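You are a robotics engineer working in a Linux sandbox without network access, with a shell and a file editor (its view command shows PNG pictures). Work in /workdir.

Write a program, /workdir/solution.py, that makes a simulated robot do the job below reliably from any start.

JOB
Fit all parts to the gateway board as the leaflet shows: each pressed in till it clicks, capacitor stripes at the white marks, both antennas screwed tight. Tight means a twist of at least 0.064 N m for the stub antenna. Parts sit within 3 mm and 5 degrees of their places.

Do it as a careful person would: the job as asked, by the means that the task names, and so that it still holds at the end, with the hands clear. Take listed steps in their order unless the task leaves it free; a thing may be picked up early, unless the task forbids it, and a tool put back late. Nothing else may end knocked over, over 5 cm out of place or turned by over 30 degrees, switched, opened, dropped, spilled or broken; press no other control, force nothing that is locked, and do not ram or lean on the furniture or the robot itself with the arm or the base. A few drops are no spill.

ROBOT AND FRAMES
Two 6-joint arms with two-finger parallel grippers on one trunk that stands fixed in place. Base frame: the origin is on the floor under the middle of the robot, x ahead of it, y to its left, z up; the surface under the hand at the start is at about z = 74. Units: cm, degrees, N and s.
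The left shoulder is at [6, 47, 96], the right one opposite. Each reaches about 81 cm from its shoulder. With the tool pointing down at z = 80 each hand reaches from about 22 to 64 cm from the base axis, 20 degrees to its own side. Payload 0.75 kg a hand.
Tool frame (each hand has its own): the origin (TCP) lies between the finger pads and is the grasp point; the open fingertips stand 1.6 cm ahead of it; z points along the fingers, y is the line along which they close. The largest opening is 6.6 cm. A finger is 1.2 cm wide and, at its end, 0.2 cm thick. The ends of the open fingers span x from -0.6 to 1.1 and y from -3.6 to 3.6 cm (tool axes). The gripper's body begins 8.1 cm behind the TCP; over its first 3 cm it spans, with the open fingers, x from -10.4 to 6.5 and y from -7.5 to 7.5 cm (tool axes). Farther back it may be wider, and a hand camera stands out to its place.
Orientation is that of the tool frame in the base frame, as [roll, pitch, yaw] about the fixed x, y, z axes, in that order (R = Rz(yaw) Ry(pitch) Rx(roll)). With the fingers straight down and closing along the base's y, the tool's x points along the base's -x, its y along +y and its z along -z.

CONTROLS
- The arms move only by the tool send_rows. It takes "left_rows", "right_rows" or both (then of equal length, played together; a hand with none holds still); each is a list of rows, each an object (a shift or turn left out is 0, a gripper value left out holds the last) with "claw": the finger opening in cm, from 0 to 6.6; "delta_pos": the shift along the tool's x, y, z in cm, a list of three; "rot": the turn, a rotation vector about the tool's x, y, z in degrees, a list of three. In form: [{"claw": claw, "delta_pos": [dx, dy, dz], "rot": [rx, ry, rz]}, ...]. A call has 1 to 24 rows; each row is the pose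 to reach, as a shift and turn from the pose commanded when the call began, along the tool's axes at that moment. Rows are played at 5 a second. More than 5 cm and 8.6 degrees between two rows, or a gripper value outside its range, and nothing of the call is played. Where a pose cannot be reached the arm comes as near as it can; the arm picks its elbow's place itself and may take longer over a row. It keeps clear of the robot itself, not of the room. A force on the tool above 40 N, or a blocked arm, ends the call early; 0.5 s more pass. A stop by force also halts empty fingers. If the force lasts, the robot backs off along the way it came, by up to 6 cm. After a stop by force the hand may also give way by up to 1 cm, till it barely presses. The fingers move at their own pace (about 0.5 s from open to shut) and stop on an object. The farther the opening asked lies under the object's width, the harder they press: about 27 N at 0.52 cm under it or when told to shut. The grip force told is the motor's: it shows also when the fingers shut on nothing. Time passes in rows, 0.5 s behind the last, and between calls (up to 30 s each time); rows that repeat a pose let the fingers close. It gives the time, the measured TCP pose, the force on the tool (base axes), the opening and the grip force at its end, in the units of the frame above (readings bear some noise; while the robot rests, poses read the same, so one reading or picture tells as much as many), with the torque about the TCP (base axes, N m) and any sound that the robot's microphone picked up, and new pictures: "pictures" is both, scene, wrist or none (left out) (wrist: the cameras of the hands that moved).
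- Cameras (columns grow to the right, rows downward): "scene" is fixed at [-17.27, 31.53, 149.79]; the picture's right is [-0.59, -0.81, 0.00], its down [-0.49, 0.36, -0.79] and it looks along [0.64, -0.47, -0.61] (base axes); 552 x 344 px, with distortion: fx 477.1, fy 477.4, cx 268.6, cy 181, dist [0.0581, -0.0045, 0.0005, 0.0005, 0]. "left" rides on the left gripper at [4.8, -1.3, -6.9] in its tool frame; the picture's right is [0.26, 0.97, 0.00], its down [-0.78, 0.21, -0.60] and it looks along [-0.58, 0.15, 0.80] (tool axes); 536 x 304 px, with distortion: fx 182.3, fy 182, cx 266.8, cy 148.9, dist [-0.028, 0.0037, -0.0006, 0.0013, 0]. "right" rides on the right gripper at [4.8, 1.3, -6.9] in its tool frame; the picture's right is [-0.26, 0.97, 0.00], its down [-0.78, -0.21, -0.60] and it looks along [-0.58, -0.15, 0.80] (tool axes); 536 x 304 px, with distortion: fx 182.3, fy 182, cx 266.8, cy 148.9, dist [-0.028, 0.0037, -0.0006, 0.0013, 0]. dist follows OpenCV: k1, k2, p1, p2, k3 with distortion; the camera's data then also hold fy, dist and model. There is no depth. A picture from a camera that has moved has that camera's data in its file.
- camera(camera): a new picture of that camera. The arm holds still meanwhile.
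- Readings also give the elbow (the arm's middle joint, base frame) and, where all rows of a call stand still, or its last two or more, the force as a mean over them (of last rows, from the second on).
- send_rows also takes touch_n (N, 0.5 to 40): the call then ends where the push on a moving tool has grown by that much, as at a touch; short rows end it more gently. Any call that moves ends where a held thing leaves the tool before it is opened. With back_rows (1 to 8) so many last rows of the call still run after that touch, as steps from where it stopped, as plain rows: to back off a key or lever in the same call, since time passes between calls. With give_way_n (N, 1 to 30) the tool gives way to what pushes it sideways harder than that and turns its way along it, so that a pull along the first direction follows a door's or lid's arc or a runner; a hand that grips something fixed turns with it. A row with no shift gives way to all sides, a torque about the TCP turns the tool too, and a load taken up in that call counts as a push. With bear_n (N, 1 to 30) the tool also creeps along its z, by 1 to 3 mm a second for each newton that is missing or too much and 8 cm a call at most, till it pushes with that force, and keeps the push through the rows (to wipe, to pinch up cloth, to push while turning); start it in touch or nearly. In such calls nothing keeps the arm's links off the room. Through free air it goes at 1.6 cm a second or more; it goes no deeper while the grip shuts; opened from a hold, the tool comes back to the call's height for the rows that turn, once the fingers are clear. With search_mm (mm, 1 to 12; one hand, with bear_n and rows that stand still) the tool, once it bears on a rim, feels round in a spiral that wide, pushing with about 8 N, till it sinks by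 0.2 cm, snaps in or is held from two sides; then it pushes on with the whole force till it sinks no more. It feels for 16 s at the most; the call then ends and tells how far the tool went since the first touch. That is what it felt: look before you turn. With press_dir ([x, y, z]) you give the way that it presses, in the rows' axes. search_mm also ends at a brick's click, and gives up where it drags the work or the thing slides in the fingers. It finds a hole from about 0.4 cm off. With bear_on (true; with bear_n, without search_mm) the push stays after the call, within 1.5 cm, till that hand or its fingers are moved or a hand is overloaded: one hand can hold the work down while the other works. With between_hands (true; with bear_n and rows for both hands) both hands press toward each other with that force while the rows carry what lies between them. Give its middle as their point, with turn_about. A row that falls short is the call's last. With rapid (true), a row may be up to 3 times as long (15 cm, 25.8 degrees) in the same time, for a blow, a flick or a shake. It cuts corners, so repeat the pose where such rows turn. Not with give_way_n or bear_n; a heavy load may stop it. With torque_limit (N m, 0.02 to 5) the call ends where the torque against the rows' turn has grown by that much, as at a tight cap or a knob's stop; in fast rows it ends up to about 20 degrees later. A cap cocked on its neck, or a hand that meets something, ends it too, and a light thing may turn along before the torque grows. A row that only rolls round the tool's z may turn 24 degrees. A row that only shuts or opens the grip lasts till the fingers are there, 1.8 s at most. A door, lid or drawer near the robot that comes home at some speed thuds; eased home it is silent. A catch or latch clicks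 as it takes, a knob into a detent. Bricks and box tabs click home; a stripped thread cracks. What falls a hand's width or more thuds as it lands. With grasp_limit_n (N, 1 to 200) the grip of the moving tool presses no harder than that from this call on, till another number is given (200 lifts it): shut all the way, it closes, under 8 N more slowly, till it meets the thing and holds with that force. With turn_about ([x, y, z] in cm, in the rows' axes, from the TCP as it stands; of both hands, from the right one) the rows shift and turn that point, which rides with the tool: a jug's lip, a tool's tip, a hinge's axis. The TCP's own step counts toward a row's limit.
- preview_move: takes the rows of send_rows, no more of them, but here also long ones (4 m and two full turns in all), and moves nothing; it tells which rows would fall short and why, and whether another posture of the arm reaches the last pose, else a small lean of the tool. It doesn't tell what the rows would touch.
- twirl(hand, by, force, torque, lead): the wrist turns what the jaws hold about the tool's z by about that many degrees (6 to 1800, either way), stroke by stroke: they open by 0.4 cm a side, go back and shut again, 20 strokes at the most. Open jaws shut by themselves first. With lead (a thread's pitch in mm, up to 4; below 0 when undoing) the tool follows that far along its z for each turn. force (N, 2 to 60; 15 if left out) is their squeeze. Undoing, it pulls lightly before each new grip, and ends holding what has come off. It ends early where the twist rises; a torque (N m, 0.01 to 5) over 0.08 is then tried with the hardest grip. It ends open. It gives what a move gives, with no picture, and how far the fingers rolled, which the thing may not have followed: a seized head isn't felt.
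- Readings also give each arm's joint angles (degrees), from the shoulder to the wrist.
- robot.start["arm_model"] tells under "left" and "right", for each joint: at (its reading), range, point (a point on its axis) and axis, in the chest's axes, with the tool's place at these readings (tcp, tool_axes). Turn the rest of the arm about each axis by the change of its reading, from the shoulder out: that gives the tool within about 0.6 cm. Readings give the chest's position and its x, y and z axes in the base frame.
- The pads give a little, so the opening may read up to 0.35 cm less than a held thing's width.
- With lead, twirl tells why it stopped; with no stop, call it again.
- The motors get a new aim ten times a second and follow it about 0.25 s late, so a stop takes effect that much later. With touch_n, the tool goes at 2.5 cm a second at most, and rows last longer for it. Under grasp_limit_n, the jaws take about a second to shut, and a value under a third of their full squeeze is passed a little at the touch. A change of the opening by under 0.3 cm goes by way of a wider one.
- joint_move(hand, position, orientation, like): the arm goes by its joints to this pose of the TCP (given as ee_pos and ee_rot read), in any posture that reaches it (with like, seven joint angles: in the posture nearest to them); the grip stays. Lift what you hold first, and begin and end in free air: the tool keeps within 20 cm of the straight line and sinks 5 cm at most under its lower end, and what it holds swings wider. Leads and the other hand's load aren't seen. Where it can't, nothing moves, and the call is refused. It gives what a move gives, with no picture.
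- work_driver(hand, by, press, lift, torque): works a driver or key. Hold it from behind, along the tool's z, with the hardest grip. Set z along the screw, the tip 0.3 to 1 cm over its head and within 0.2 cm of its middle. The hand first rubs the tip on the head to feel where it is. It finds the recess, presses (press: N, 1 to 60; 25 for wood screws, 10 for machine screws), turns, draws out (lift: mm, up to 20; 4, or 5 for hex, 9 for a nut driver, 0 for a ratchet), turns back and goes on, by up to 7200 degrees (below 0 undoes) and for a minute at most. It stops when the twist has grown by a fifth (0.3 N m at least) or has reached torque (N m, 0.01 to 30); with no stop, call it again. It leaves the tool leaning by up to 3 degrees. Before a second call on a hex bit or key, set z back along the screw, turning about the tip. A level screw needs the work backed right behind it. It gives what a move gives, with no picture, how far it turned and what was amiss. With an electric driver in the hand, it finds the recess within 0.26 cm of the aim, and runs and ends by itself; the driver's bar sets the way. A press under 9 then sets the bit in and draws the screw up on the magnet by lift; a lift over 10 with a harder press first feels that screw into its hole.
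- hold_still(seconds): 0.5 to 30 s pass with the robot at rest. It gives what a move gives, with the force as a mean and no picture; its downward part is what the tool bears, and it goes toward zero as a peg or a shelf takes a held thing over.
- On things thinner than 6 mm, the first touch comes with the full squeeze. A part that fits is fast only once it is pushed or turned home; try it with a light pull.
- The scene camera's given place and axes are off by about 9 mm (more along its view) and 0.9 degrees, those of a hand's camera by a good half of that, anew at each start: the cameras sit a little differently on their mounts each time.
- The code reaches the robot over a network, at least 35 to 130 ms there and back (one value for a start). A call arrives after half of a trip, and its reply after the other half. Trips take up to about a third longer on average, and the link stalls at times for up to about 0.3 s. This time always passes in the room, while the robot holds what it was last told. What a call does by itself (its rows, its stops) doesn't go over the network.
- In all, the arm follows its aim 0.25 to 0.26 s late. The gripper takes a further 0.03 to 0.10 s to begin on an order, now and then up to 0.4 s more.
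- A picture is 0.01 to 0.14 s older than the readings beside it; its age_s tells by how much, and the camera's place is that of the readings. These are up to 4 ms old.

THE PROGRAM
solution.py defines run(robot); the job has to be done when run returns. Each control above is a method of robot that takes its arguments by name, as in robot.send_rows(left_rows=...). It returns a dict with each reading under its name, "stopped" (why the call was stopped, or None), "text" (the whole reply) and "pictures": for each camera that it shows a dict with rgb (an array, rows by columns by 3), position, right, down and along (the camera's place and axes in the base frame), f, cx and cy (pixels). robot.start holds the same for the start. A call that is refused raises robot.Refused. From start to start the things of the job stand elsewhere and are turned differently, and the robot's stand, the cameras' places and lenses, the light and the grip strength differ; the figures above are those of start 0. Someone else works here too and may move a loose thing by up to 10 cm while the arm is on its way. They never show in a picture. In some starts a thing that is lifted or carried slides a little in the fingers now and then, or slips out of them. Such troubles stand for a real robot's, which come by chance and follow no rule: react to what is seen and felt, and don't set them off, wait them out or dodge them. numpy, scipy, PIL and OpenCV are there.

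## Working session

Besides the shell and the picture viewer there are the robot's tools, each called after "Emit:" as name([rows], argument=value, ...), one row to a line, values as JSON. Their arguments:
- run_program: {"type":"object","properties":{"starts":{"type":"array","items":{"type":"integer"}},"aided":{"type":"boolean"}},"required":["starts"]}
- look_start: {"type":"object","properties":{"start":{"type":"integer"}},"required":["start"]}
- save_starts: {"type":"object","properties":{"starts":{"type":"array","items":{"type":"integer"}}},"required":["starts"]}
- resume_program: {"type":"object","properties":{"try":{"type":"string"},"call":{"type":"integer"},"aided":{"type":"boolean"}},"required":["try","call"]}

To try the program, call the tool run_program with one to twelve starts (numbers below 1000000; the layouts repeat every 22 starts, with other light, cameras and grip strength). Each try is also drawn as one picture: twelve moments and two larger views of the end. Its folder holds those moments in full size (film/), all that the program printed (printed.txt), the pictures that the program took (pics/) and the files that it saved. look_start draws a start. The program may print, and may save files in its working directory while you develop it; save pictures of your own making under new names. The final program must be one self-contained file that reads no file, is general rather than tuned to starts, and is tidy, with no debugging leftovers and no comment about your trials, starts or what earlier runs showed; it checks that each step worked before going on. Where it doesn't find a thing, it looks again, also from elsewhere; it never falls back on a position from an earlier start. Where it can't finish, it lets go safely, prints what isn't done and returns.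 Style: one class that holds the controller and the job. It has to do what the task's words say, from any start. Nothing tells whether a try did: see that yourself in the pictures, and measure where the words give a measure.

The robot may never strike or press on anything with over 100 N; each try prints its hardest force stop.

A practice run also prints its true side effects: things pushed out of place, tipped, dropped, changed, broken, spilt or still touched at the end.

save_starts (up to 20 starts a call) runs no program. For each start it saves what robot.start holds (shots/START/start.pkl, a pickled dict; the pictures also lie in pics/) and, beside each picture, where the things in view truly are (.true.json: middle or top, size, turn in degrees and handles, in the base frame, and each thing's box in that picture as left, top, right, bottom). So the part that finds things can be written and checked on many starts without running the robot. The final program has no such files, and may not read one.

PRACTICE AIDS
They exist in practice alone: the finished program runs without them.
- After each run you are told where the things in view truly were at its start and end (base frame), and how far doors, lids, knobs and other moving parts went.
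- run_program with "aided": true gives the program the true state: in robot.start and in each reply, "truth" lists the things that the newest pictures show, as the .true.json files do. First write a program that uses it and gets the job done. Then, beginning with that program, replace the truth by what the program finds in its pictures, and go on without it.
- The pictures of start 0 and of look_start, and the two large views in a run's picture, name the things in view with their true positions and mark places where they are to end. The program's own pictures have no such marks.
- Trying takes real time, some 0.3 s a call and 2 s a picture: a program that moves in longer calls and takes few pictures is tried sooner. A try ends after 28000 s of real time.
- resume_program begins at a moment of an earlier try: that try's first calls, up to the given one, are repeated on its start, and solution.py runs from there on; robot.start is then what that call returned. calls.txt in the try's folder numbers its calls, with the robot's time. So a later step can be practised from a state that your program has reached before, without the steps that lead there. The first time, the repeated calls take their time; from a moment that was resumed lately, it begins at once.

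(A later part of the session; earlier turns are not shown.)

View /workdir/v/m0.png

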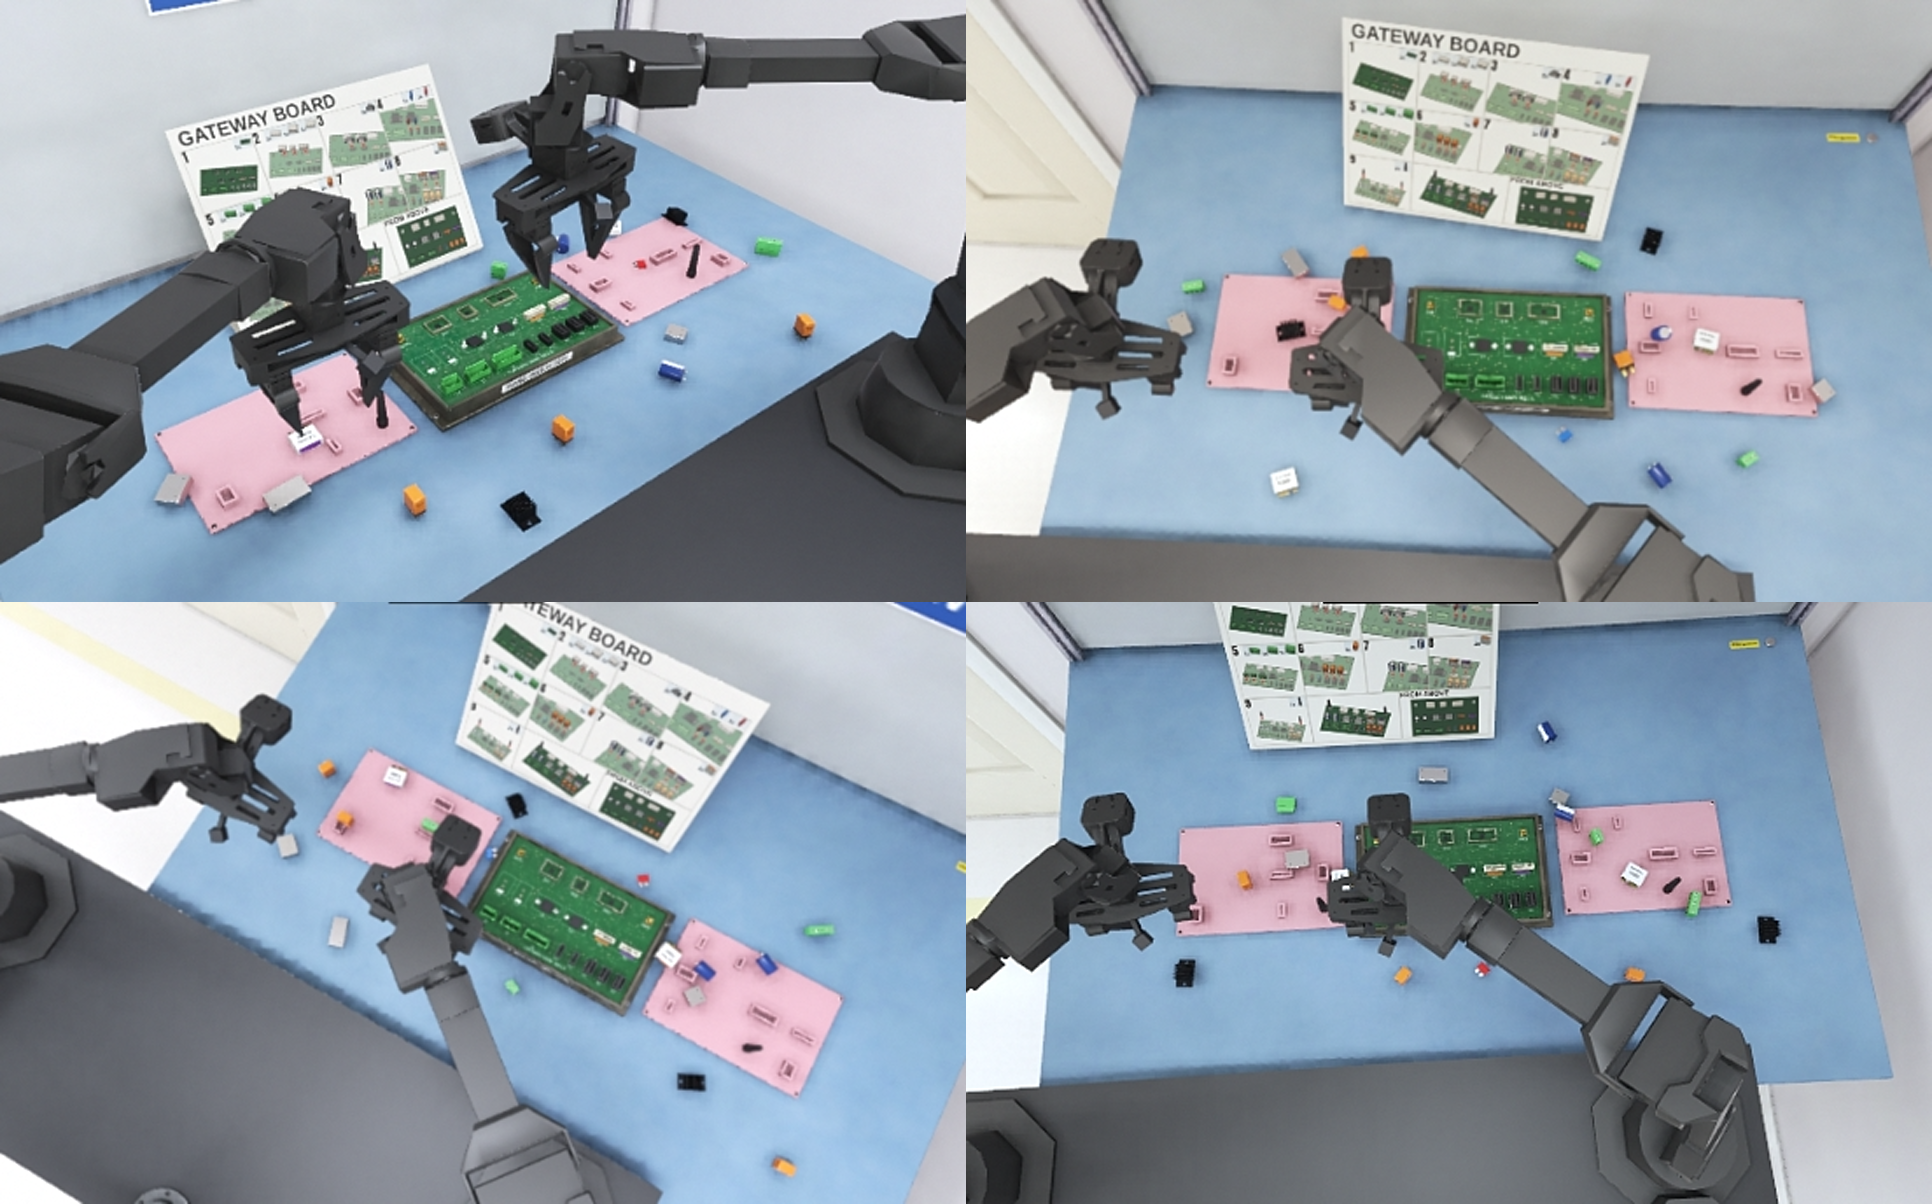

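View /workdir/v/m1.png

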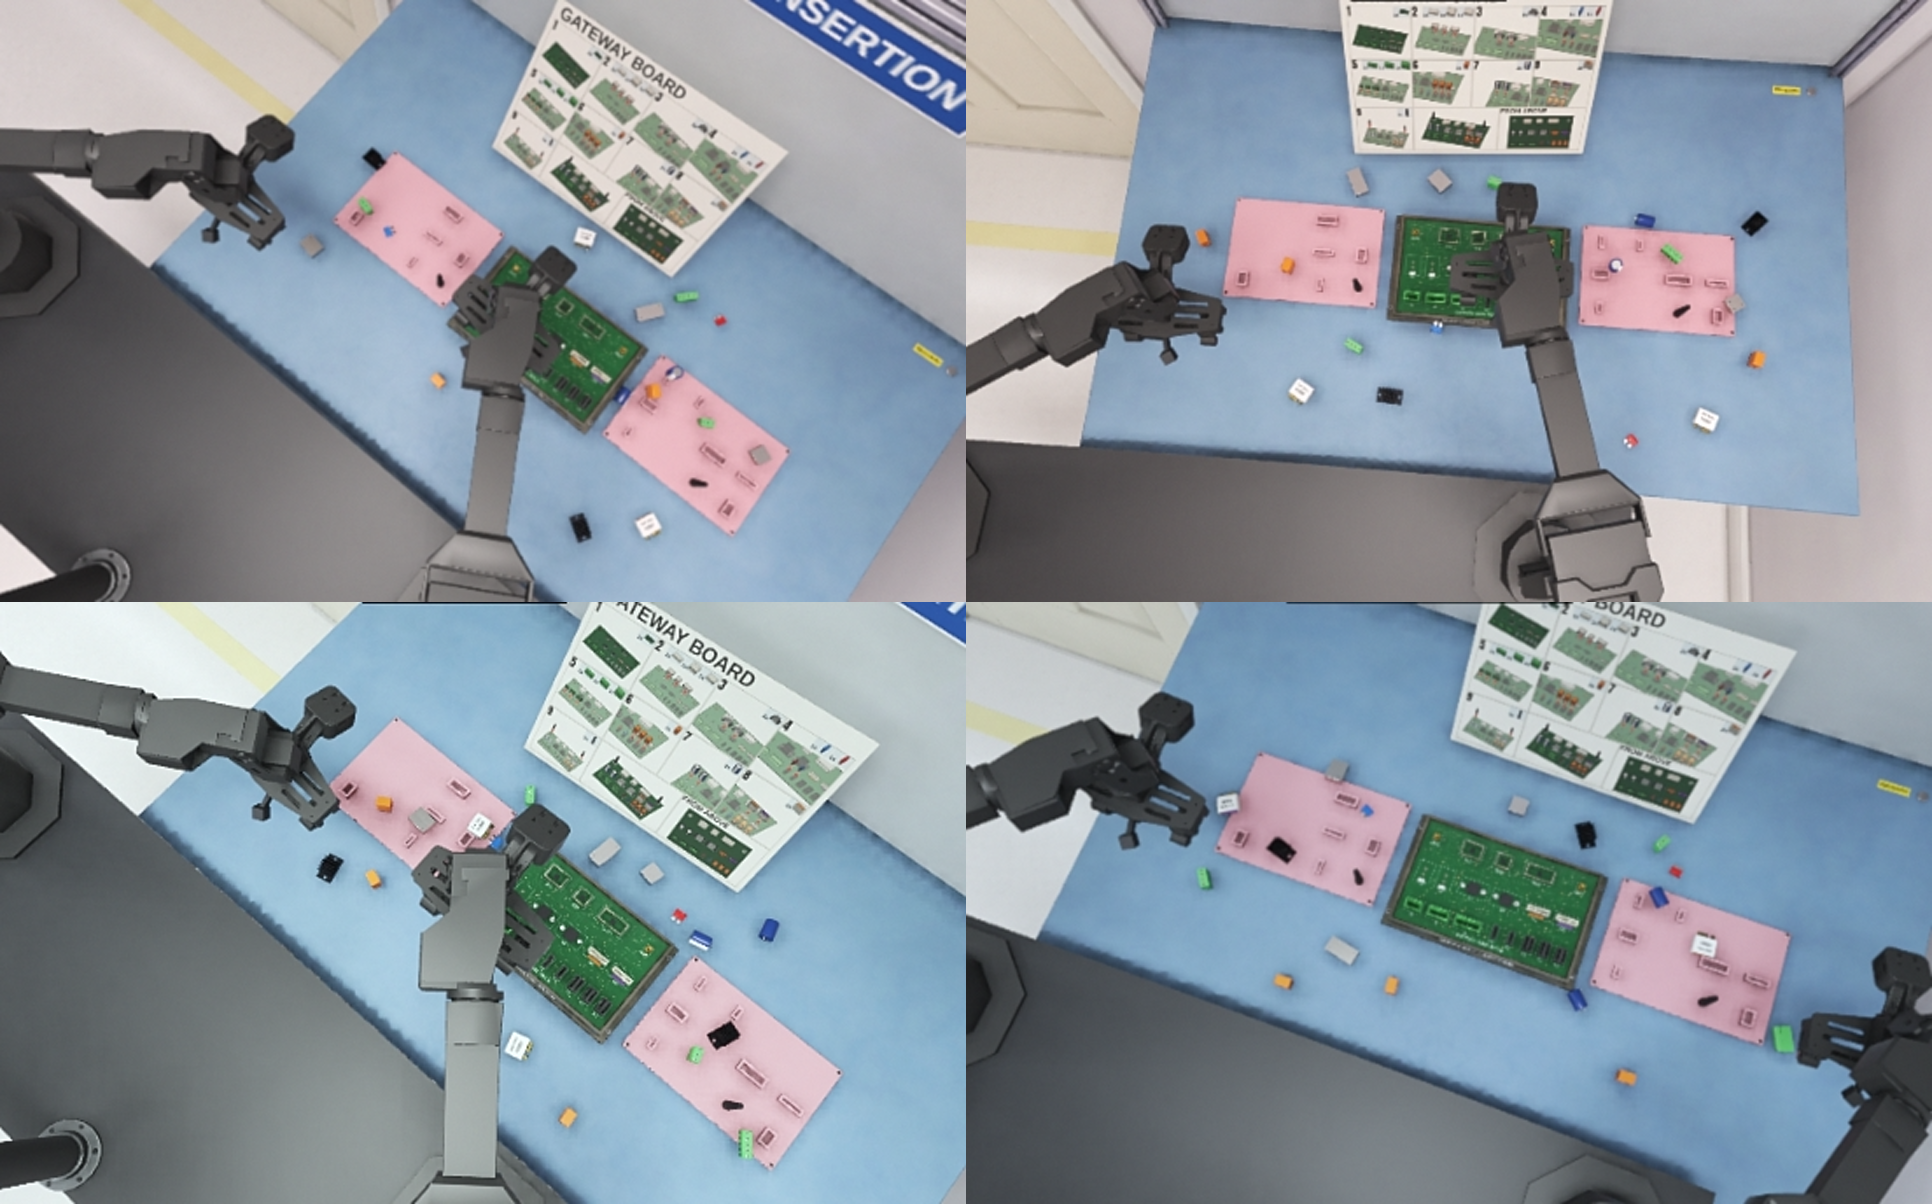

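```bash
cd /workdir; mkdir -p dev; cat > dev/geo.py <<'E'
import numpy as np, cv2, json, pickle
from scipy.spatial.transform import Rotation as Rot
def load(s): return pickle.load(open(f'/workdir/shots/{s}/start.pkl','rb'))
def truth(s): return json.load(open(f'/workdir/shots/{s}/pics/000_scene.true.json'))['things']
def KD(p): return np.array([[p['f'],0,p['cx']],[0,p.get('fy',p['f']),p['cy']],[0,0,1.]]), np.array(p['dist'],float)
def RC(p): return np.array([p['right'],p['down'],p['along']],float).T, np.array(p['position'],float)
def back(p,uv,z):
    K,D=KD(p);R,C=RC(p)
    n=cv2.undistortPoints(np.array(uv,float).reshape(-1,1,2),K,D).reshape(-1,2)
    d=np.c_[n,np.ones(len(n))]@R.T
    return C+d*((z-C[2])/d[:,2])[:,None]
def proj(p,P):
    K,D=KD(p);R,C=RC(p)
    q=(np.array(P,float).reshape(-1,3)-C)@R
    return cv2.projectPoints(q,np.zeros(3),np.zeros(3),K,D)[0].reshape(-1,2)
def loadpic(path):
    p=json.load(open(path.replace('.png','.json'))); p['rgb']=cv2.imread(path)[...,::-1].copy(); return p
def ortho(p,z,x0,x1,y0,y1,res):
    xs=np.arange(x1,x0,-1/res); ys=np.arange(y1,y0,-1/res)
    X,Y=np.meshgrid(xs,ys,indexing='ij')
    uv=proj(p,np.c_[X.ravel(),Y.ravel(),np.full(X.size,z)]).reshape(*X.shape,2).astype(np.float32)
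    return cv2.remap(p['rgb'],uv[...,0],uv[...,1],cv2.INTER_CUBIC)
E
cd dev; python3 - <<'E'
from geo import *
ims=[]
for s in range(20):
    d=load(s); p=d['pictures']['scene']
    print(s,p['position'],p['f'],p['rgb'].shape,d['left_ee_pos'],d['right_ee_pos'],d['right_ee_rot'],d['pictures']['right']['f'],d['pictures']['right']['rgb'].shape,d['arm_model']['right']['point'][1],d['chest position'])
    o=ortho(p,74.5,0,100,-100,50,3.2).copy()
    for sy in(47,-47):
        for r in (59,70): cv2.circle(o,(int((50-sy)*3.2),int(94*3.2)),int(r*3.2),(255,0,0),1)
    cv2.putText(o,str(s),(5,20),0,0.7,(255,255,0),2)
    ims.append(o)
cv2.imwrite('../v/a.png',np.vstack([np.hstack(ims[i:i+4]) for i in range(0,20,4)])[...,::-1])
E
```

```text
0 [-17.27  31.53 149.79] 477.1 (344, 552, 3) [33.91, 9.71, 96.8] [31.32, -16.31, 103.74] [-179.2, -0.8, -179.7] 182.3 (304, 536, 3) [6.0, -47.0, 0.0] [0.0, 0.0, 96.01]
1 [ 12.42 -21.72 185.61] 440.8 (344, 552, 3) [32.98, 12.67, 104.34] [32.43, -13.9, 104.75] [-179.0, -0.8, -179.7] 182.3 (304, 536, 3) [6.0, -47.0, 0.0] [-0.01, 0.01, 95.98]
2 [ 21.11 -28.55 189.75] 398.6 (344, 552, 3) [33.31, 12.09, 103.77] [32.2, -14.63, 102.23] [-179.0, -0.8, -179.8] 182.3 (304, 536, 3) [6.0, -47.0, 0.0] [-0.0, -0.01, 96.0]
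3 [ 13.71 -15.58 188.2 ] 409.2 (344, 552, 3) [37.07, 19.27, 99.77] [33.3, -11.56, 102.76] [-179.1, -0.7, -179.7] 182.3 (304, 536, 3) [6.0, -47.0, 0.0] [-0.02, 0.01, 95.99]
4 [ 28.26 -31.11 187.02] 359.5 (344, 552, 3) [33.15, 12.26, 101.76] [42.59, -24.96, 100.37] [-179.4, -1.0, -179.6] 182.3 (304, 536, 3) [6.0, -47.0, 0.0] [0.01, -0.01, 96.01]
5 [ 18.74 -29.55 194.47] 398.6 (344, 552, 3) [34.71, 6.3, 96.75] [42.12, -36.91, 103.29] [-179.6, -1.1, 180.0] 182.3 (304, 536, 3) [6.0, -47.0, 0.0] [-0.01, -0.01, 96.01]
6 [ 20.8  -35.48 183.15] 403.5 (344, 552, 3) [34.43, 7.48, 96.72] [33.61, -24.93, 107.72] [-179.3, -0.9, -179.9] 182.3 (304, 536, 3) [6.0, -47.0, 0.0] [-0.0, -0.01, 96.0]
7 [ 16.43 -20.56 187.56] 424.6 (344, 552, 3) [35.76, 21.58, 100.57] [37.33, -64.85, 95.7] [179.3, -1.4, 179.9] 182.3 (304, 536, 3) [6.0, -47.0, 0.0] [-0.01, -0.0, 96.0]
8 [ 15.34 -47.35 187.69] 463.7 (344, 552, 3) [34.8, 5.66, 102.95] [38.08, -33.88, 101.88] [-179.5, -0.9, -179.8] 182.3 (304, 536, 3) [6.0, -47.0, 0.0] [-0.0, 0.0, 95.98]
9 [ 21.07  69.24 109.06] 477.1 (344, 552, 3) [33.74, 10.55, 102.07] [32.58, -13.52, 104.07] [-179.1, -0.8, -179.8] 182.3 (304, 536, 3) [6.0, -47.0, 0.0] [-0.0, -0.0, 96.0]
10 [ -3.06 -50.36 217.07] 477.1 (344, 552, 3) [39.58, 24.39, 99.7] [33.86, -70.21, 102.89] [179.1, -1.3, 179.9] 182.3 (304, 536, 3) [6.0, -47.0, 0.0] [0.03, 0.01, 96.0]
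11 [ 19.61 -10.12 185.18] 459.7 (344, 552, 3) [37.3, 38.18, 100.58] [38.96, -61.59, 95.37] [179.4, -1.5, 180.0] 182.3 (304, 536, 3) [6.0, -47.0, 0.0] [-0.02, 0.01, 96.02]
12 [ 16.83 -15.12 181.55] 383.0 (344, 552, 3) [30.91, 17.31, 109.33] [33.99, -9.27, 96.79] [-179.0, -0.7, -179.7] 182.3 (304, 536, 3) [6.0, -47.0, 0.0] [0.01, 0.02, 96.01]
13 [  7.32 -27.11 188.49] 421.0 (344, 552, 3) [36.11, 21.05, 103.84] [34.85, -68.88, 102.3] [179.1, -1.3, 179.8] 182.3 (304, 536, 3) [6.0, -47.0, 0.0] [0.01, 0.01, 95.99]
14 [  4.91 -26.14 224.33] 477.1 (344, 552, 3) [44.45, 35.06, 100.93] [39.42, -61.1, 102.87] [179.5, -1.4, 179.9] 182.3 (304, 536, 3) [6.0, -47.0, 0.0] [0.01, -0.01, 95.99]
15 [ -1.37 -14.33 183.98] 395.2 (344, 552, 3) [32.74, 13.43, 105.83] [33.56, -10.87, 101.66] [-179.1, -0.6, -179.8] 182.3 (304, 536, 3) [6.0, -47.0, 0.0] [-0.01, 0.01, 96.01]
16 [-10.86 -18.03 213.5 ] 477.1 (344, 552, 3) [43.24, 31.83, 100.7] [27.67, -8.37, 107.71] [-179.0, -0.6, -179.7] 182.3 (304, 536, 3) [6.0, -47.0, 0.0] [-0.01, -0.01, 96.0]
17 [ 20.89  -2.59 180.4 ] 408.9 (344, 552, 3) [36.78, 19.76, 100.72] [26.94, -10.46, 106.3] [-178.9, -0.6, -179.7] 182.3 (304, 536, 3) [6.0, -47.0, 0.0] [0.01, 0.0, 96.02]
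18 [ 18.96 -39.91 188.01] 466.3 (344, 552, 3) [32.97, 12.67, 102.3] [26.94, -10.63, 106.14] [-179.0, -0.6, -179.7] 182.3 (304, 536, 3) [6.0, -47.0, 0.0] [0.01, 0.01, 95.99]
19 [-1.4000e-01 -6.8700e+01  2.2063e+02] 469.7 (344, 552, 3) [27.33, 9.74, 106.9] [30.97, -17.12, 106.98] [-179.1, -0.7, -179.9] 182.3 (304, 536, 3) [6.0, -47.0, 0.0] [-0.0, -0.0, 95.99]
```

View /workdir/v/a.png

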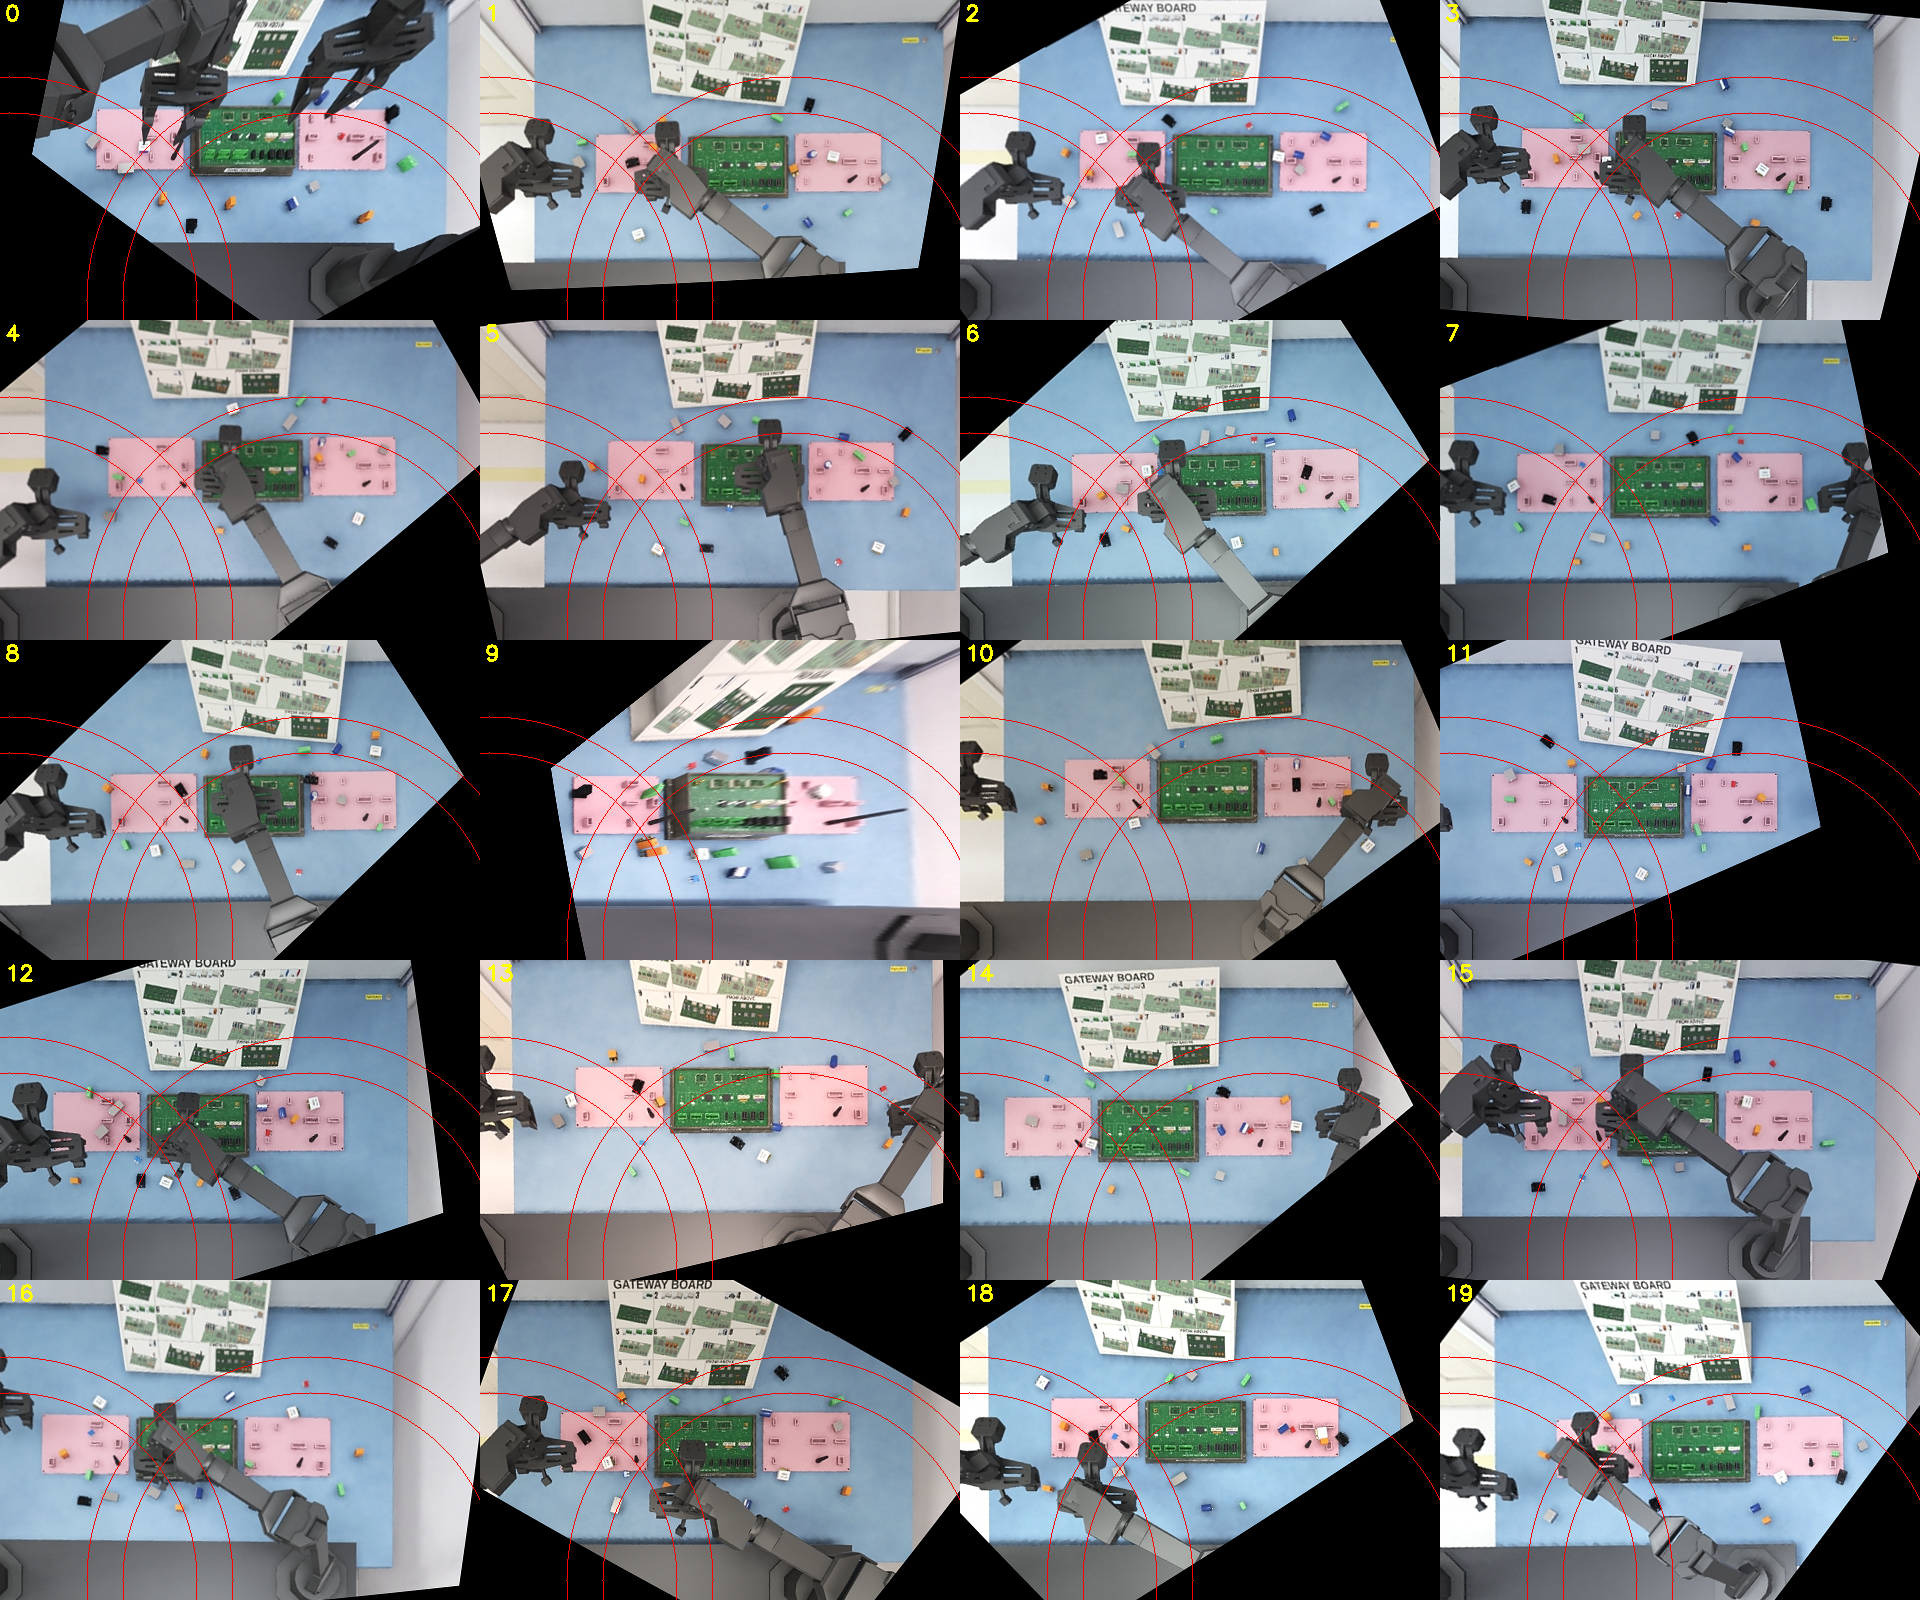

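```bash
cd /workdir/dev; python3 - <<'E'
from geo import *
np.set_printoptions(precision=3,suppress=True)
for s in (0,1,7,12):
  d=load(s)
  for h in('left','right'):
    m=d['arm_model'][h]; P=np.array(m['point']); q=m['at']
    u=P[3]-P[1]; f=P[5]-P[3]; t=np.array(m['tcp'])-P[5]
    print(s,h,q,np.linalg.norm(u),np.linalg.norm(f),np.linalg.norm(t),'az',np.degrees(np.arctan2(u[1],u[0])),'el u',np.degrees(np.arcsin(u[2]/np.linalg.norm(u))),'el f',np.degrees(np.arcsin(f[2]/np.linalg.norm(f))), np.array(m['tool_axes'])@t)
E
cat > base0.py <<'E'
import numpy as np, cv2, pickle
from scipy.spatial.transform import Rotation as Rot
np.set_printoptions(precision=2,suppress=True,linewidth=160)
DOWN=np.diag([-1.,1,-1])
def rpy(a): return Rot.from_euler('xyz',a,degrees=True).as_matrix()
def torpy(R): return Rot.from_matrix(R).as_euler('xyz',degrees=True)
def rv(v): return Rot.from_rotvec(v,degrees=True).as_matrix()
def torv(R): return Rot.from_matrix(R).as_rotvec(degrees=True)
class B:
    def __init__(s,robot):
        s.r=robot; s.last=robot.start; s.log=[]
        s.cmd={h:s.read(h) for h in('left','right')}
    def read(s,h): return np.array(s.last[h+'_ee_pos'],float),rpy(s.last[h+'_ee_rot'])
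    def note(s,h,tag=''):
        p,R=s.read(h); c,Rc=s.cmd[h]; L=s.last
        print(tag,'t',L['clock'],h,'p',p,'e',p-c,'er',torv(R@Rc.T),'F',L[h+'_wrist_force'],'w',L[h+'_grip_width'],L[h+'_finger_force'],L['stopped'] or '')
    def jm(s,h,p,R,**k):
        s.last=s.r.joint_move(hand=h,position=[float(x) for x in p],orientation=[float(x) for x in torpy(R)],**k); s.cmd[h]=(np.array(p,float),R); s.note(h,'jm')
    def go(s,h,p,R=None,claw=None,step=4.5,hold=0,**k):
        c,Rc=s.cmd[h]; p=np.array(p,float); R=Rc if R is None else R
        d=Rc.T@(p-c); w=torv(Rc.T@R)
        n=int(max(1,np.ceil(np.linalg.norm(d)/step),np.ceil(np.linalg.norm(w)/8.2)))
        assert n+hold<=24,n
        rows=[{'delta_pos':(d*min(i,n)/n).tolist(),'rot':(w*min(i,n)/n).tolist()} for i in range(1,n+1+hold)]
        if claw is not None:
            for r in rows: r['claw']=claw
        s.last=s.r.send_rows(**{h+'_rows':rows},**k); s.cmd[h]=(p,R); s.note(h,'go')
        for c,pic in (s.last.get('pictures') or {}).items(): s.keep(c,pic)
    def keep(s,c,pic):
        s.log.append(dict(cam=c,pic=pic,read={k:v for k,v in s.last.items() if k!='pictures'}))
    def pic(s,c):
        s.last=s.r.camera(camera=c); s.keep(c,s.last['pictures'][c]); return s.last['pictures'][c]
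    def save(s): pickle.dump(s.log,open('log.pkl','wb'))
E
cat > e1.py <<'E'
def run(robot):
    b=B(robot)
    print(robot.start.keys()); print(robot.start.get('truth'))
    print([x for x in dir(robot) if not x.startswith('_')])
    b.jm('left',[30,35,100],DOWN)
    print(b.last['text'])
    b.jm('right',[45,-30,95],DOWN)
    b.pic('right'); print(b.last['text'])
    for x in (44,52,58):
        for y in (-38,-30,-22):
            b.go('right',[x,y,86],rv([0,-15,0])@DOWN,pictures='wrist')
    print(b.last['text'])
    b.go('right',[52,-30,95],rv([0,-15,0])@DOWN)
    for x,z in ((66,88),(71,95),(74,102)):
        for y in (-37,-27,-17):
            b.go('right',[x,y,z],rv([0,-45,0])@DOWN,pictures='wrist')
    b.pic('scene')
    b.save()
E
cat base0.py e1.py > ../solution.py
```

```text
0 left [53.16, 23.41, 0.0, 75.03, 0.03, 82.9, 52.9] 30.587471291363727 29.999911666536622 19.975389858523414 az -53.16306885196402 el u 55.374739462405664 el f -8.453137036406572 [ 0.008  0.001 19.975]
0 right [50.44, 8.3, 0.0, 83.81, 0.1, 89.07, 50.14] 30.588288608550823 30.0032431580321 19.974215879478223 az 50.43845304961659 el u 70.4787439705888 el f -2.1201985314076817 [ 0.008 -0.005 19.974]
1 left [51.82, 16.37, 0.01, 71.3, 0.03, 93.71, 51.58] 30.590673415274793 29.99830995239565 19.975680213699857 az -51.820065828407245 el u 62.40176158474296 el f 2.311687093758874 [ 0.01  -0.001 19.975]
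1 right [51.36, 13.54, 0.0, 74.65, 0.08, 93.12, 50.98] 30.58386829686526 29.997288210769987 19.974999374217763 az 51.368123872649235 el u 65.22973167458565 el f 1.8148338256450465 [ 0.    -0.001 19.976]
7 left [40.47, 7.58, 0.0, 90.85, 0.05, 82.69, 40.22] 30.58287919735485 30.002733208826157 19.973695201439316 az -40.4752315271658 el u 71.19267669817616 el f -8.43303019291562 [ 0.009 -0.001 19.973]
7 right [-29.62, 4.42, 0.0, 104.61, -0.11, 72.56, -29.47] 30.583619798840033 30.00073499099647 19.96770392408702 az -29.641506073952772 el u 74.35132465592814 el f -19.02568664270877 [ 0.015 -0.001 19.967]
12 left [50.0, 6.77, 0.0, 75.14, 0.02, 99.22, 49.82] 30.585790818613795 29.99664981293744 19.973670168499332 az -50.023605840320926 el u 72.00718090569609 el f 8.08733438069824 [ 0.007 -0.008 19.973]
12 right [53.46, 24.19, 0.0, 73.82, 0.01, 83.29, 53.08] 30.58733397993359 30.003089840881387 19.975069461706507 az 53.466333742692875 el u 54.59163826507174 el f -8.008440726043245 [ 0.012  0.001 19.976]
```

Emit:
run_program(starts=[1], aided=true)

```text
start 1: the program ran to its end; ended at 27 s after 23 calls; force stops 0; side effects: none; picture: runs/002_start1/film.png
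truly, at the start (base frame, cm): medium shield can middle [49.6, 20.3, 74.6], turned -151.0 degrees; small shield can middle [44.0, -75.7, 75.0], turned 128.0 degrees; long shield can middle [60.8, 3.9, 74.9], turned 37.0 degrees; heat sink middle [67.7, -52.5, 75.0], turned -16.0 degrees; heat sink middle [49.5, 3.3, 75.5], turned -75.0 degrees; blade fuse middle [30.9, -31.5, 74.2], turned 113.0 degrees; blade fuse middle [35.8, -38.5, 74.2], turned -142.0 degrees; three-way terminal plug middle [33.3, -64.0, 75.2], turned -55.0 degrees; four-way terminal plug middle [55.7, 18.9, 75.2], turned -78.0 degrees; five-way terminal plug middle [63.0, -42.1, 75.2], turned -118.0 degrees; plug-in relay middle [53.7, -3.9, 76.2], turned 158.0 degrees; plug-in relay middle [46.7, -47.5, 75.2], turned 90.0 degrees; plug-in relay middle [62.1, -6.4, 75.7], turned -148.0 degrees; capacitor middle [51.3, -52.6, 76.2], turned 26.0 degrees; capacitor middle [30.6, -51.6, 75.1], turned 127.0 degrees; radio card middle [50.7, -59.5, 75.1], turned -103.0 degrees
truly, at the end (base frame, cm): medium shield can middle [49.6, 20.3, 74.6], turned -151.0 degrees; small shield can middle [44.0, -75.7, 75.0], turned 128.0 degrees; long shield can middle [60.8, 3.9, 74.9], turned 37.0 degrees; heat sink middle [67.7, -52.5, 75.0], turned -16.0 degrees; heat sink middle [49.5, 3.3, 75.5], turned -75.0 degrees; blade fuse middle [30.9, -31.5, 74.2], turned 113.0 degrees; three-way terminal plug middle [33.3, -64.0, 75.2], turned -55.0 degrees; four-way terminal plug middle [55.7, 18.9, 75.2], turned -78.0 degrees; five-way terminal plug middle [63.0, -42.1, 75.2], turned -118.0 degrees; plug-in relay middle [53.7, -3.9, 76.2], turned 158.0 degrees; plug-in relay middle [62.1, -6.4, 75.7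], turned -148.0 degrees; capacitor middle [51.3, -52.6, 76.2], turned 26.0 degrees; capacitor middle [30.6, -51.6, 75.1], turned 127.0 degrees; radio card middle [50.7, -59.5, 75.1], turned -103.0 degrees; radio card middle [26.7, 1.4, 74.6], turned -70.0 degrees; stub antenna middle [43.5, -8.7, 77.4], turned -90.0 degrees
 [ 51.41 -30.17  84.94] e [-0.59 -0.17 -1.06] er [-0.49  1.5   0.18] F [-10.5, -4.5, 1.0] w 6.6 0.1 
go t 10.0 right p [ 51.3  -22.36  84.91] e [-0.7  -0.36 -1.09] er [-0.69  1.4   0.43] F [-10.6, -6.5, 0.4] w 6.6 0.1 
go t 11.4 right p [ 57.35 -38.41  84.86] e [-0.65 -0.41 -1.14] er [-0.38  1.8  -0.4 ] F [-9.9, -1.1, -0.2] w 6.6 0.0 
go t 12.4 right p [ 57.24 -30.25  84.76] e [-0.76 -0.25 -1.24] er [-0.4  1.6  0.5] F [-12.1, -5.3, 0.5] w 6.6 0.0 
go t 13.4 right p [ 57.24 -21.93  84.79] e [-0.76  0.07 -1.21] er [-0.59  1.5   0.65] F [-11.7, -6.2, 1.5] w 6.6 0.0 
clock: 13.4
left_ee_pos: [29.87, 34.97, 99.46]
left_ee_rot: [179.4, -1.0, -179.9]
left_wrist_force: [4.2, -2.7, 1.3]
left_ft_torque: [0.05, 0.04, 0.06]
left_grip_width: 6.59
left_finger_force: 0.1
left_joint angles: [26.8, -15.0, 0.0, 118.7, 0.0, 77.5, 26.8]
left_elbow: [4.32, 48.1, 126.14]
right_ee_pos: [57.24, -21.93, 84.79]
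right_ee_rot: [-179.4, 13.5, -179.2]
right_wrist_force: [-11.7, -6.2, 1.5]
right_ft_torque: [0.08, 0.01, 0.06]
right_grip_width: 6.6
right_finger_force: 0.0
right_joint angles: [28.4, 42.5, 0.0, 66.8, -7.9, 59.3, 31.0]
right_elbow: [27.55, -35.38, 113.89]
right joints allow a turn about the tool's z of: [140.0, -200.0]
chest position: [-0.01, 0.01, 95.98]
chest axes: [[1.0, 0.0, 0.0], [0.0, 1.0, 0.0], [0.0, 0.0, 1.0]]
go t 14.6 right p [ 52.13 -29.96  93.32] e [ 0.13  0.04 -1.68] er [-0.58  1.6  -0.15] F [10.2, 5.7, -0.7] w 6.6 0.1 
go t 16.3 right p [ 65.39 -37.29  86.29] e [-0.61 -0.29 -1.71] er [-0.51  2.   -0.19] F [-10.1, -4.0, 3.0] w 6.6 0.1 
go t 17.5 right p [ 65.59 -26.99  86.77] e [-0.41  0.01 -1.23] er [-0.66  1.69  0.27] F [-11.4, -5.7, 2.9] w 6.6 0.0 
go t 18.7 right p [ 65.57 -17.25  86.71] e [-0.43 -0.25 -1.29] er [-1.09  1.59  0.25] F [-13.5, -9.3, 1.1] w 6.6 0.1 
go t 20.5 right p [ 70.68 -37.18  92.03] e [-0.32 -0.18 -2.97] er [-0.58  2.9  -0.55] F [8.0, 1.9, -4.4] w 6.6 0.1 
go t 21.7 right p [ 70.46 -26.92  93.3 ] e [-0.54  0.08 -1.7 ] er [-0.59  1.9   0.24] F [-17.2, -7.3, -0.3] w 6.6 0.0 
go t 23.2 right p [ 70.57 -16.94  93.3 ] e [-0.43  0.06 -1.7 ] er [-0.73  1.8  -0.2 ] F [-16.0, -9.5, -1.4] w 6.6 0.0 
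go t 24.8 right p [ 73.87 -37.18  98.2 ] e [-0.13 -0.18 -3.8 ] er [-0.66  3.6  -0.62] F [-1.5, 0.4, -5.5] w 6.6 0.1 
go t 26.0 right p [ 73.65 -27.04 100.21] e [-0.35 -0.04 -1.79] er [-0.59  1.89  0.54] F [-7.3, -3.0, 0.7] w 6.6 0.0 
go t 26.9 right p [ 73.68 -27.14 100.23] e [ -0.32 -10.14  -1.77] er [-0.66  1.8   0.07] F [-4.4, -1.5, 1.0] w 6.6 0.0
```

```bash
cd /workdir; ls runs runs/002_start1 runs/002_start1/pics | head -70; head -c 5000 runs/002_start1/printed.txt | cut -c1-600; cat runs/002_start1/calls.txt | head -5
```

```text
runs:
002_start1

runs/002_start1:
calls.txt
film
film.png
log.pkl
pics
printed.txt
solution.py

runs/002_start1/pics:
000_left.json
000_left.png
000_right.json
000_right.png
000_scene.json
000_scene.png
003_right.json
003_right.png
004_right.json
004_right.png
005_right.json
005_right.png
007_right.json
007_right.png
008_right.json
008_right.png
009_right.json
009_right.png
010_right.json
010_right.png
011_right.json
011_right.png
013_right.json
013_right.png
014_right.json
014_right.png
016_right.json
016_right.png
017_right.json
017_right.png
019_right.json
019_right.png
020_right.json
020_right.png
021_right.json
021_right.png
022_right.json
022_right.png
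024_right.json
024_right.png
025_right.json
025_right.png
026_right.json
026_right.png
027_scene.json
027_scene.png
dict_keys(['stopped', 'text', 'clock', 'left_ee_pos', 'left_ee_rot', 'left_wrist_force', 'left_ft_torque', 'left_grip_width', 'left_finger_force', 'left_joint angles', 'left_elbow', 'right_ee_pos', 'right_ee_rot', 'right_wrist_force', 'right_ft_torque', 'right_grip_width', 'right_finger_force', 'right_joint angles', 'right_elbow', 'chest position', 'chest axes', 'truth', 'pictures', 'arm_model'])
[{'name': 'medium shield can', 'centre': [49.6, 20.3, 74.6], 'size': [3.7, 2.9, 1.2], 'yaw': -151.0, 'tilt': 0, 'foot_top_z': [74.0, 75.2]}, {'name': 'small shield can', 'centre': [44.0, -75.7, 75.0], 'size': [2.7, 2.7, 1.2], 'yaw': 128.0, 'tilt': 12, 'foot_top_z': [74.0, 75.9]}, {'name': 'long shield can', 'centre': [60.8, 3.9, 74.9], 'size': [4.9, 2.5, 1.2], 'yaw': 37.0, 'tilt': 6, 'foot_top_z': [74.0, 75.8]}, {'name': 'heat sink', 'centre': [67.7, -52.5, 75.0], 'size': [4.4, 2.6, 2.0], 'yaw': -16.0, 'tilt': 0, 'foot_top_z': [74.0, 76.0]}, {'name': 'heat sink', 'centre': [49.5, 3.3, 75.5], '
['Refused', 'start']
jm t 1.7 left p [29.98 34.88 99.55] e [-0.02 -0.12 -0.45] er [ 0.6  0.9 -0. ] F [7.0, -4.6, 2.5] w 6.59 0.1 
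clock: 1.7
left_ee_pos: [29.98, 34.88, 99.55]
left_ee_rot: [179.4, -0.9, 180.0]
left_wrist_force: [7.0, -4.6, 2.5]
left_ft_torque: [0.1, 0.03, 0.11]
left_grip_width: 6.59
left_finger_force: 0.1
left_joint angles: [26.8, -14.8, 0.0, 118.3, -0.1, 77.6, 26.8]
left_elbow: [4.17, 47.86, 126.18]
right_ee_pos: [32.42, -13.89, 104.75]
right_ee_rot: [-179.0, -0.8, -179.7]
right_wrist_force: [0.9, 0.7, 0.0]
right_ft_torque: [-0.05, 0.08, 0.05]
right_grip_width: 6.6
right_finger_force: 0.1
right_joint angles: [51.4, 13.5, 0.0, 74.7, 0.1, 93.1, 51.0]
right_elbow: [13.95, -36.87, 123.68]
chest position: [-0.01, 0.01, 95.98]
chest axes: [[1.0, 0.0, 0.0], [0.0, 1.0, 0.0], [0.0, 0.0, 1.0]]
jm t 3.1 right p [ 44.96 -30.03  94.71] e [-0.04 -0.03 -0.29] er [-0.2  0.3  0. ] F [1.7, 0.7, 2.9] w 6.6 0.0 
taken
go t 4.4 right p [ 43.55 -37.72  85.1 ] e [-0.45  0.28 -0.9 ] er [-0.38  1.8  -0.4 ] F [8.1, 2.4, -2.6] w 6.6 0.0 
go t 5.5 right p [ 43.29 -30.32  85.33] e [-0.71 -0.32 -0.67] er [-0.49  1.4  -0.02] F [-7.7, -5.0, 0.5] w 6.6 0.1 
go t 6.5 right p [ 43.3  -22.15  85.31] e [-0.7  -0.15 -0.69] er [-0.78  1.3   0.1 ] F [-7.7, -6.9, 1.8] w 6.6 0.0 
go t 7.9 right p [ 51.32 -38.17  84.92] e [-0.68 -0.17 -1.08] er [-0.38  1.6  -0.5 ] F [-9.5, -1.4, 0.5] w 6.6 0.0 
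go t 8.9 right p [ 51.41 -30.17  84.94] e [-0.59 -0.17 -1.06] er [-0.49  1.5   0.18] F [-10.5, -4.5, 1.0] w 6.6 0.1 
go t 10.0 right p [ 51.3  -22.36  84.91] e [-0.7  -0.36 -1.09] er [-0.69  1.4   0.43] F [-10.6, -6.5, 0.4] w 6.6 0.1 
go t 11.4 right p [ 57.35 -38.41  84.86] e [-0.65 -0.41 -1.14] er [-0.38  1.8  -0.4 ] F [-9.9, -1.1, -0.2] w 6.6 0.0 
go t 12.4 right p [ 57.24 -30.25  84.76] e [-0.76 -0.25 -1.24] er [-0.4  1.6  0.5] F [-12.1, -5.3, 0.5] w 6.6 0.0 
go t 13.4 right p [ 57.24 -21.93  84.79] e [-0.76  0.07 -1.21] er [-0.59  1.5   0.65] F [-11.7, -6.2, 1.5] w 6.6 0.0 
clock: 13.4
left_ee_pos: [29.87, 34.97, 99.46]
left_ee_rot: [179.4, -1.0, -179.9]
left_wrist_force: [4.2, -2.7, 1.3]
left_ft_torque: [0.05, 0.04, 0.06]
left_grip_width: 6.59
left_finger_force: 0.1
left_joint angles: [26.8, -15.0, 0.0, 118.7, 0.0, 77.5, 26.8]
left_elbow: [4.32, 48.1, 126.14]
right_ee_pos: [57.24, -21.93, 84.79]
right_ee_rot: [-179.4, 13.5, -179.2]
right_wrist_force: [-11.7, -6.2, 1.5]
right_ft_torque: [0.08, 0.0
1 1.7 s joint_move
2 3.1 s joint_move
3 3.2 s camera
4 4.4 s send_rows
5 5.5 s send_rows
```

```bash
cd /workdir; cat > mont.py <<'E'
import sys,cv2,numpy as np
# mont.py out cols scale rot180 files...
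out,cols,s,rot=sys.argv[1],int(sys.argv[2]),float(sys.argv[3]),int(sys.argv[4])
ims=[]
for f in sys.argv[5:]:
    im=cv2.imread(f)
    if rot: im=im[::-1,::-1]
    im=cv2.resize(im,None,fx=s,fy=s,interpolation=cv2.INTER_CUBIC if s>=1 else cv2.INTER_AREA)
    cv2.putText(im,f.split('/')[-1][:-4],(4,14),0,0.5,(0,255,255),1)
    ims.append(im)
H=max(i.shape[0] for i in ims);W=max(i.shape[1] for i in ims)
ims=[cv2.copyMakeBorder(i,0,H-i.shape[0],0,W-i.shape[1],0) for i in ims]
while len(ims)%cols: ims.append(ims[0]*0)
cv2.imwrite(out,np.vstack([np.hstack(ims[i:i+cols]) for i in range(0,len(ims),cols)]))
E
P=runs/002_start1/pics; python3 mont.py v/a.png 3 1.2 1 $P/01[679]_right.png $P/02[012456]_right.png;  python3 mont.py v/b.png 3 1.2 1 $P/00[45789]_right.png $P/01[0134]_right.png; python3 -c "
import pickle
L=pickle.load(open('runs/002_start1/log.pkl','rb'))
print(L[-2]['read']['text'][:600]); print([t['name'] for t in L[5]['read']['truth']])"
```

```text
clock: 26.9
left_ee_pos: [29.83, 35.01, 99.45]
left_ee_rot: [179.5, -1.0, -179.9]
left_wrist_force: [2.4, -1.5, 1.5]
left_ft_torque: [0.03, 0.01, 0.07]
left_grip_width: 6.59
left_finger_force: 0.1
left_joint angles: [26.7, -15.1, 0.0, 118.8, 0.0, 77.5, 26.7]
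left_elbow: [4.21, 47.8, 126.64]
right_ee_pos: [73.68, -27.14, 100.23]
right_ee_rot: [-179.1, 43.2, -179.3]
right_wrist_force: [-4.4, -1.5, 1.0]
right_ft_torque: [0.06, 0.04, 0.09]
right_grip_width: 6.6
right_finger_force: 0.0
right_joint angles: [20.3, 59.9, 0.0, 12.9, -15.4, 66.8, 20.8]
right_elbow: [33.14, -37.02, 105.82]
right hand out
['medium shield can', 'small shield can', 'long shield can', 'heat sink', 'heat sink', 'blade fuse', 'three-way terminal plug', 'four-way terminal plug', 'five-way terminal plug', 'plug-in relay', 'plug-in relay', 'plug-in relay', 'capacitor', 'capacitor', 'radio card', 'radio card']
```

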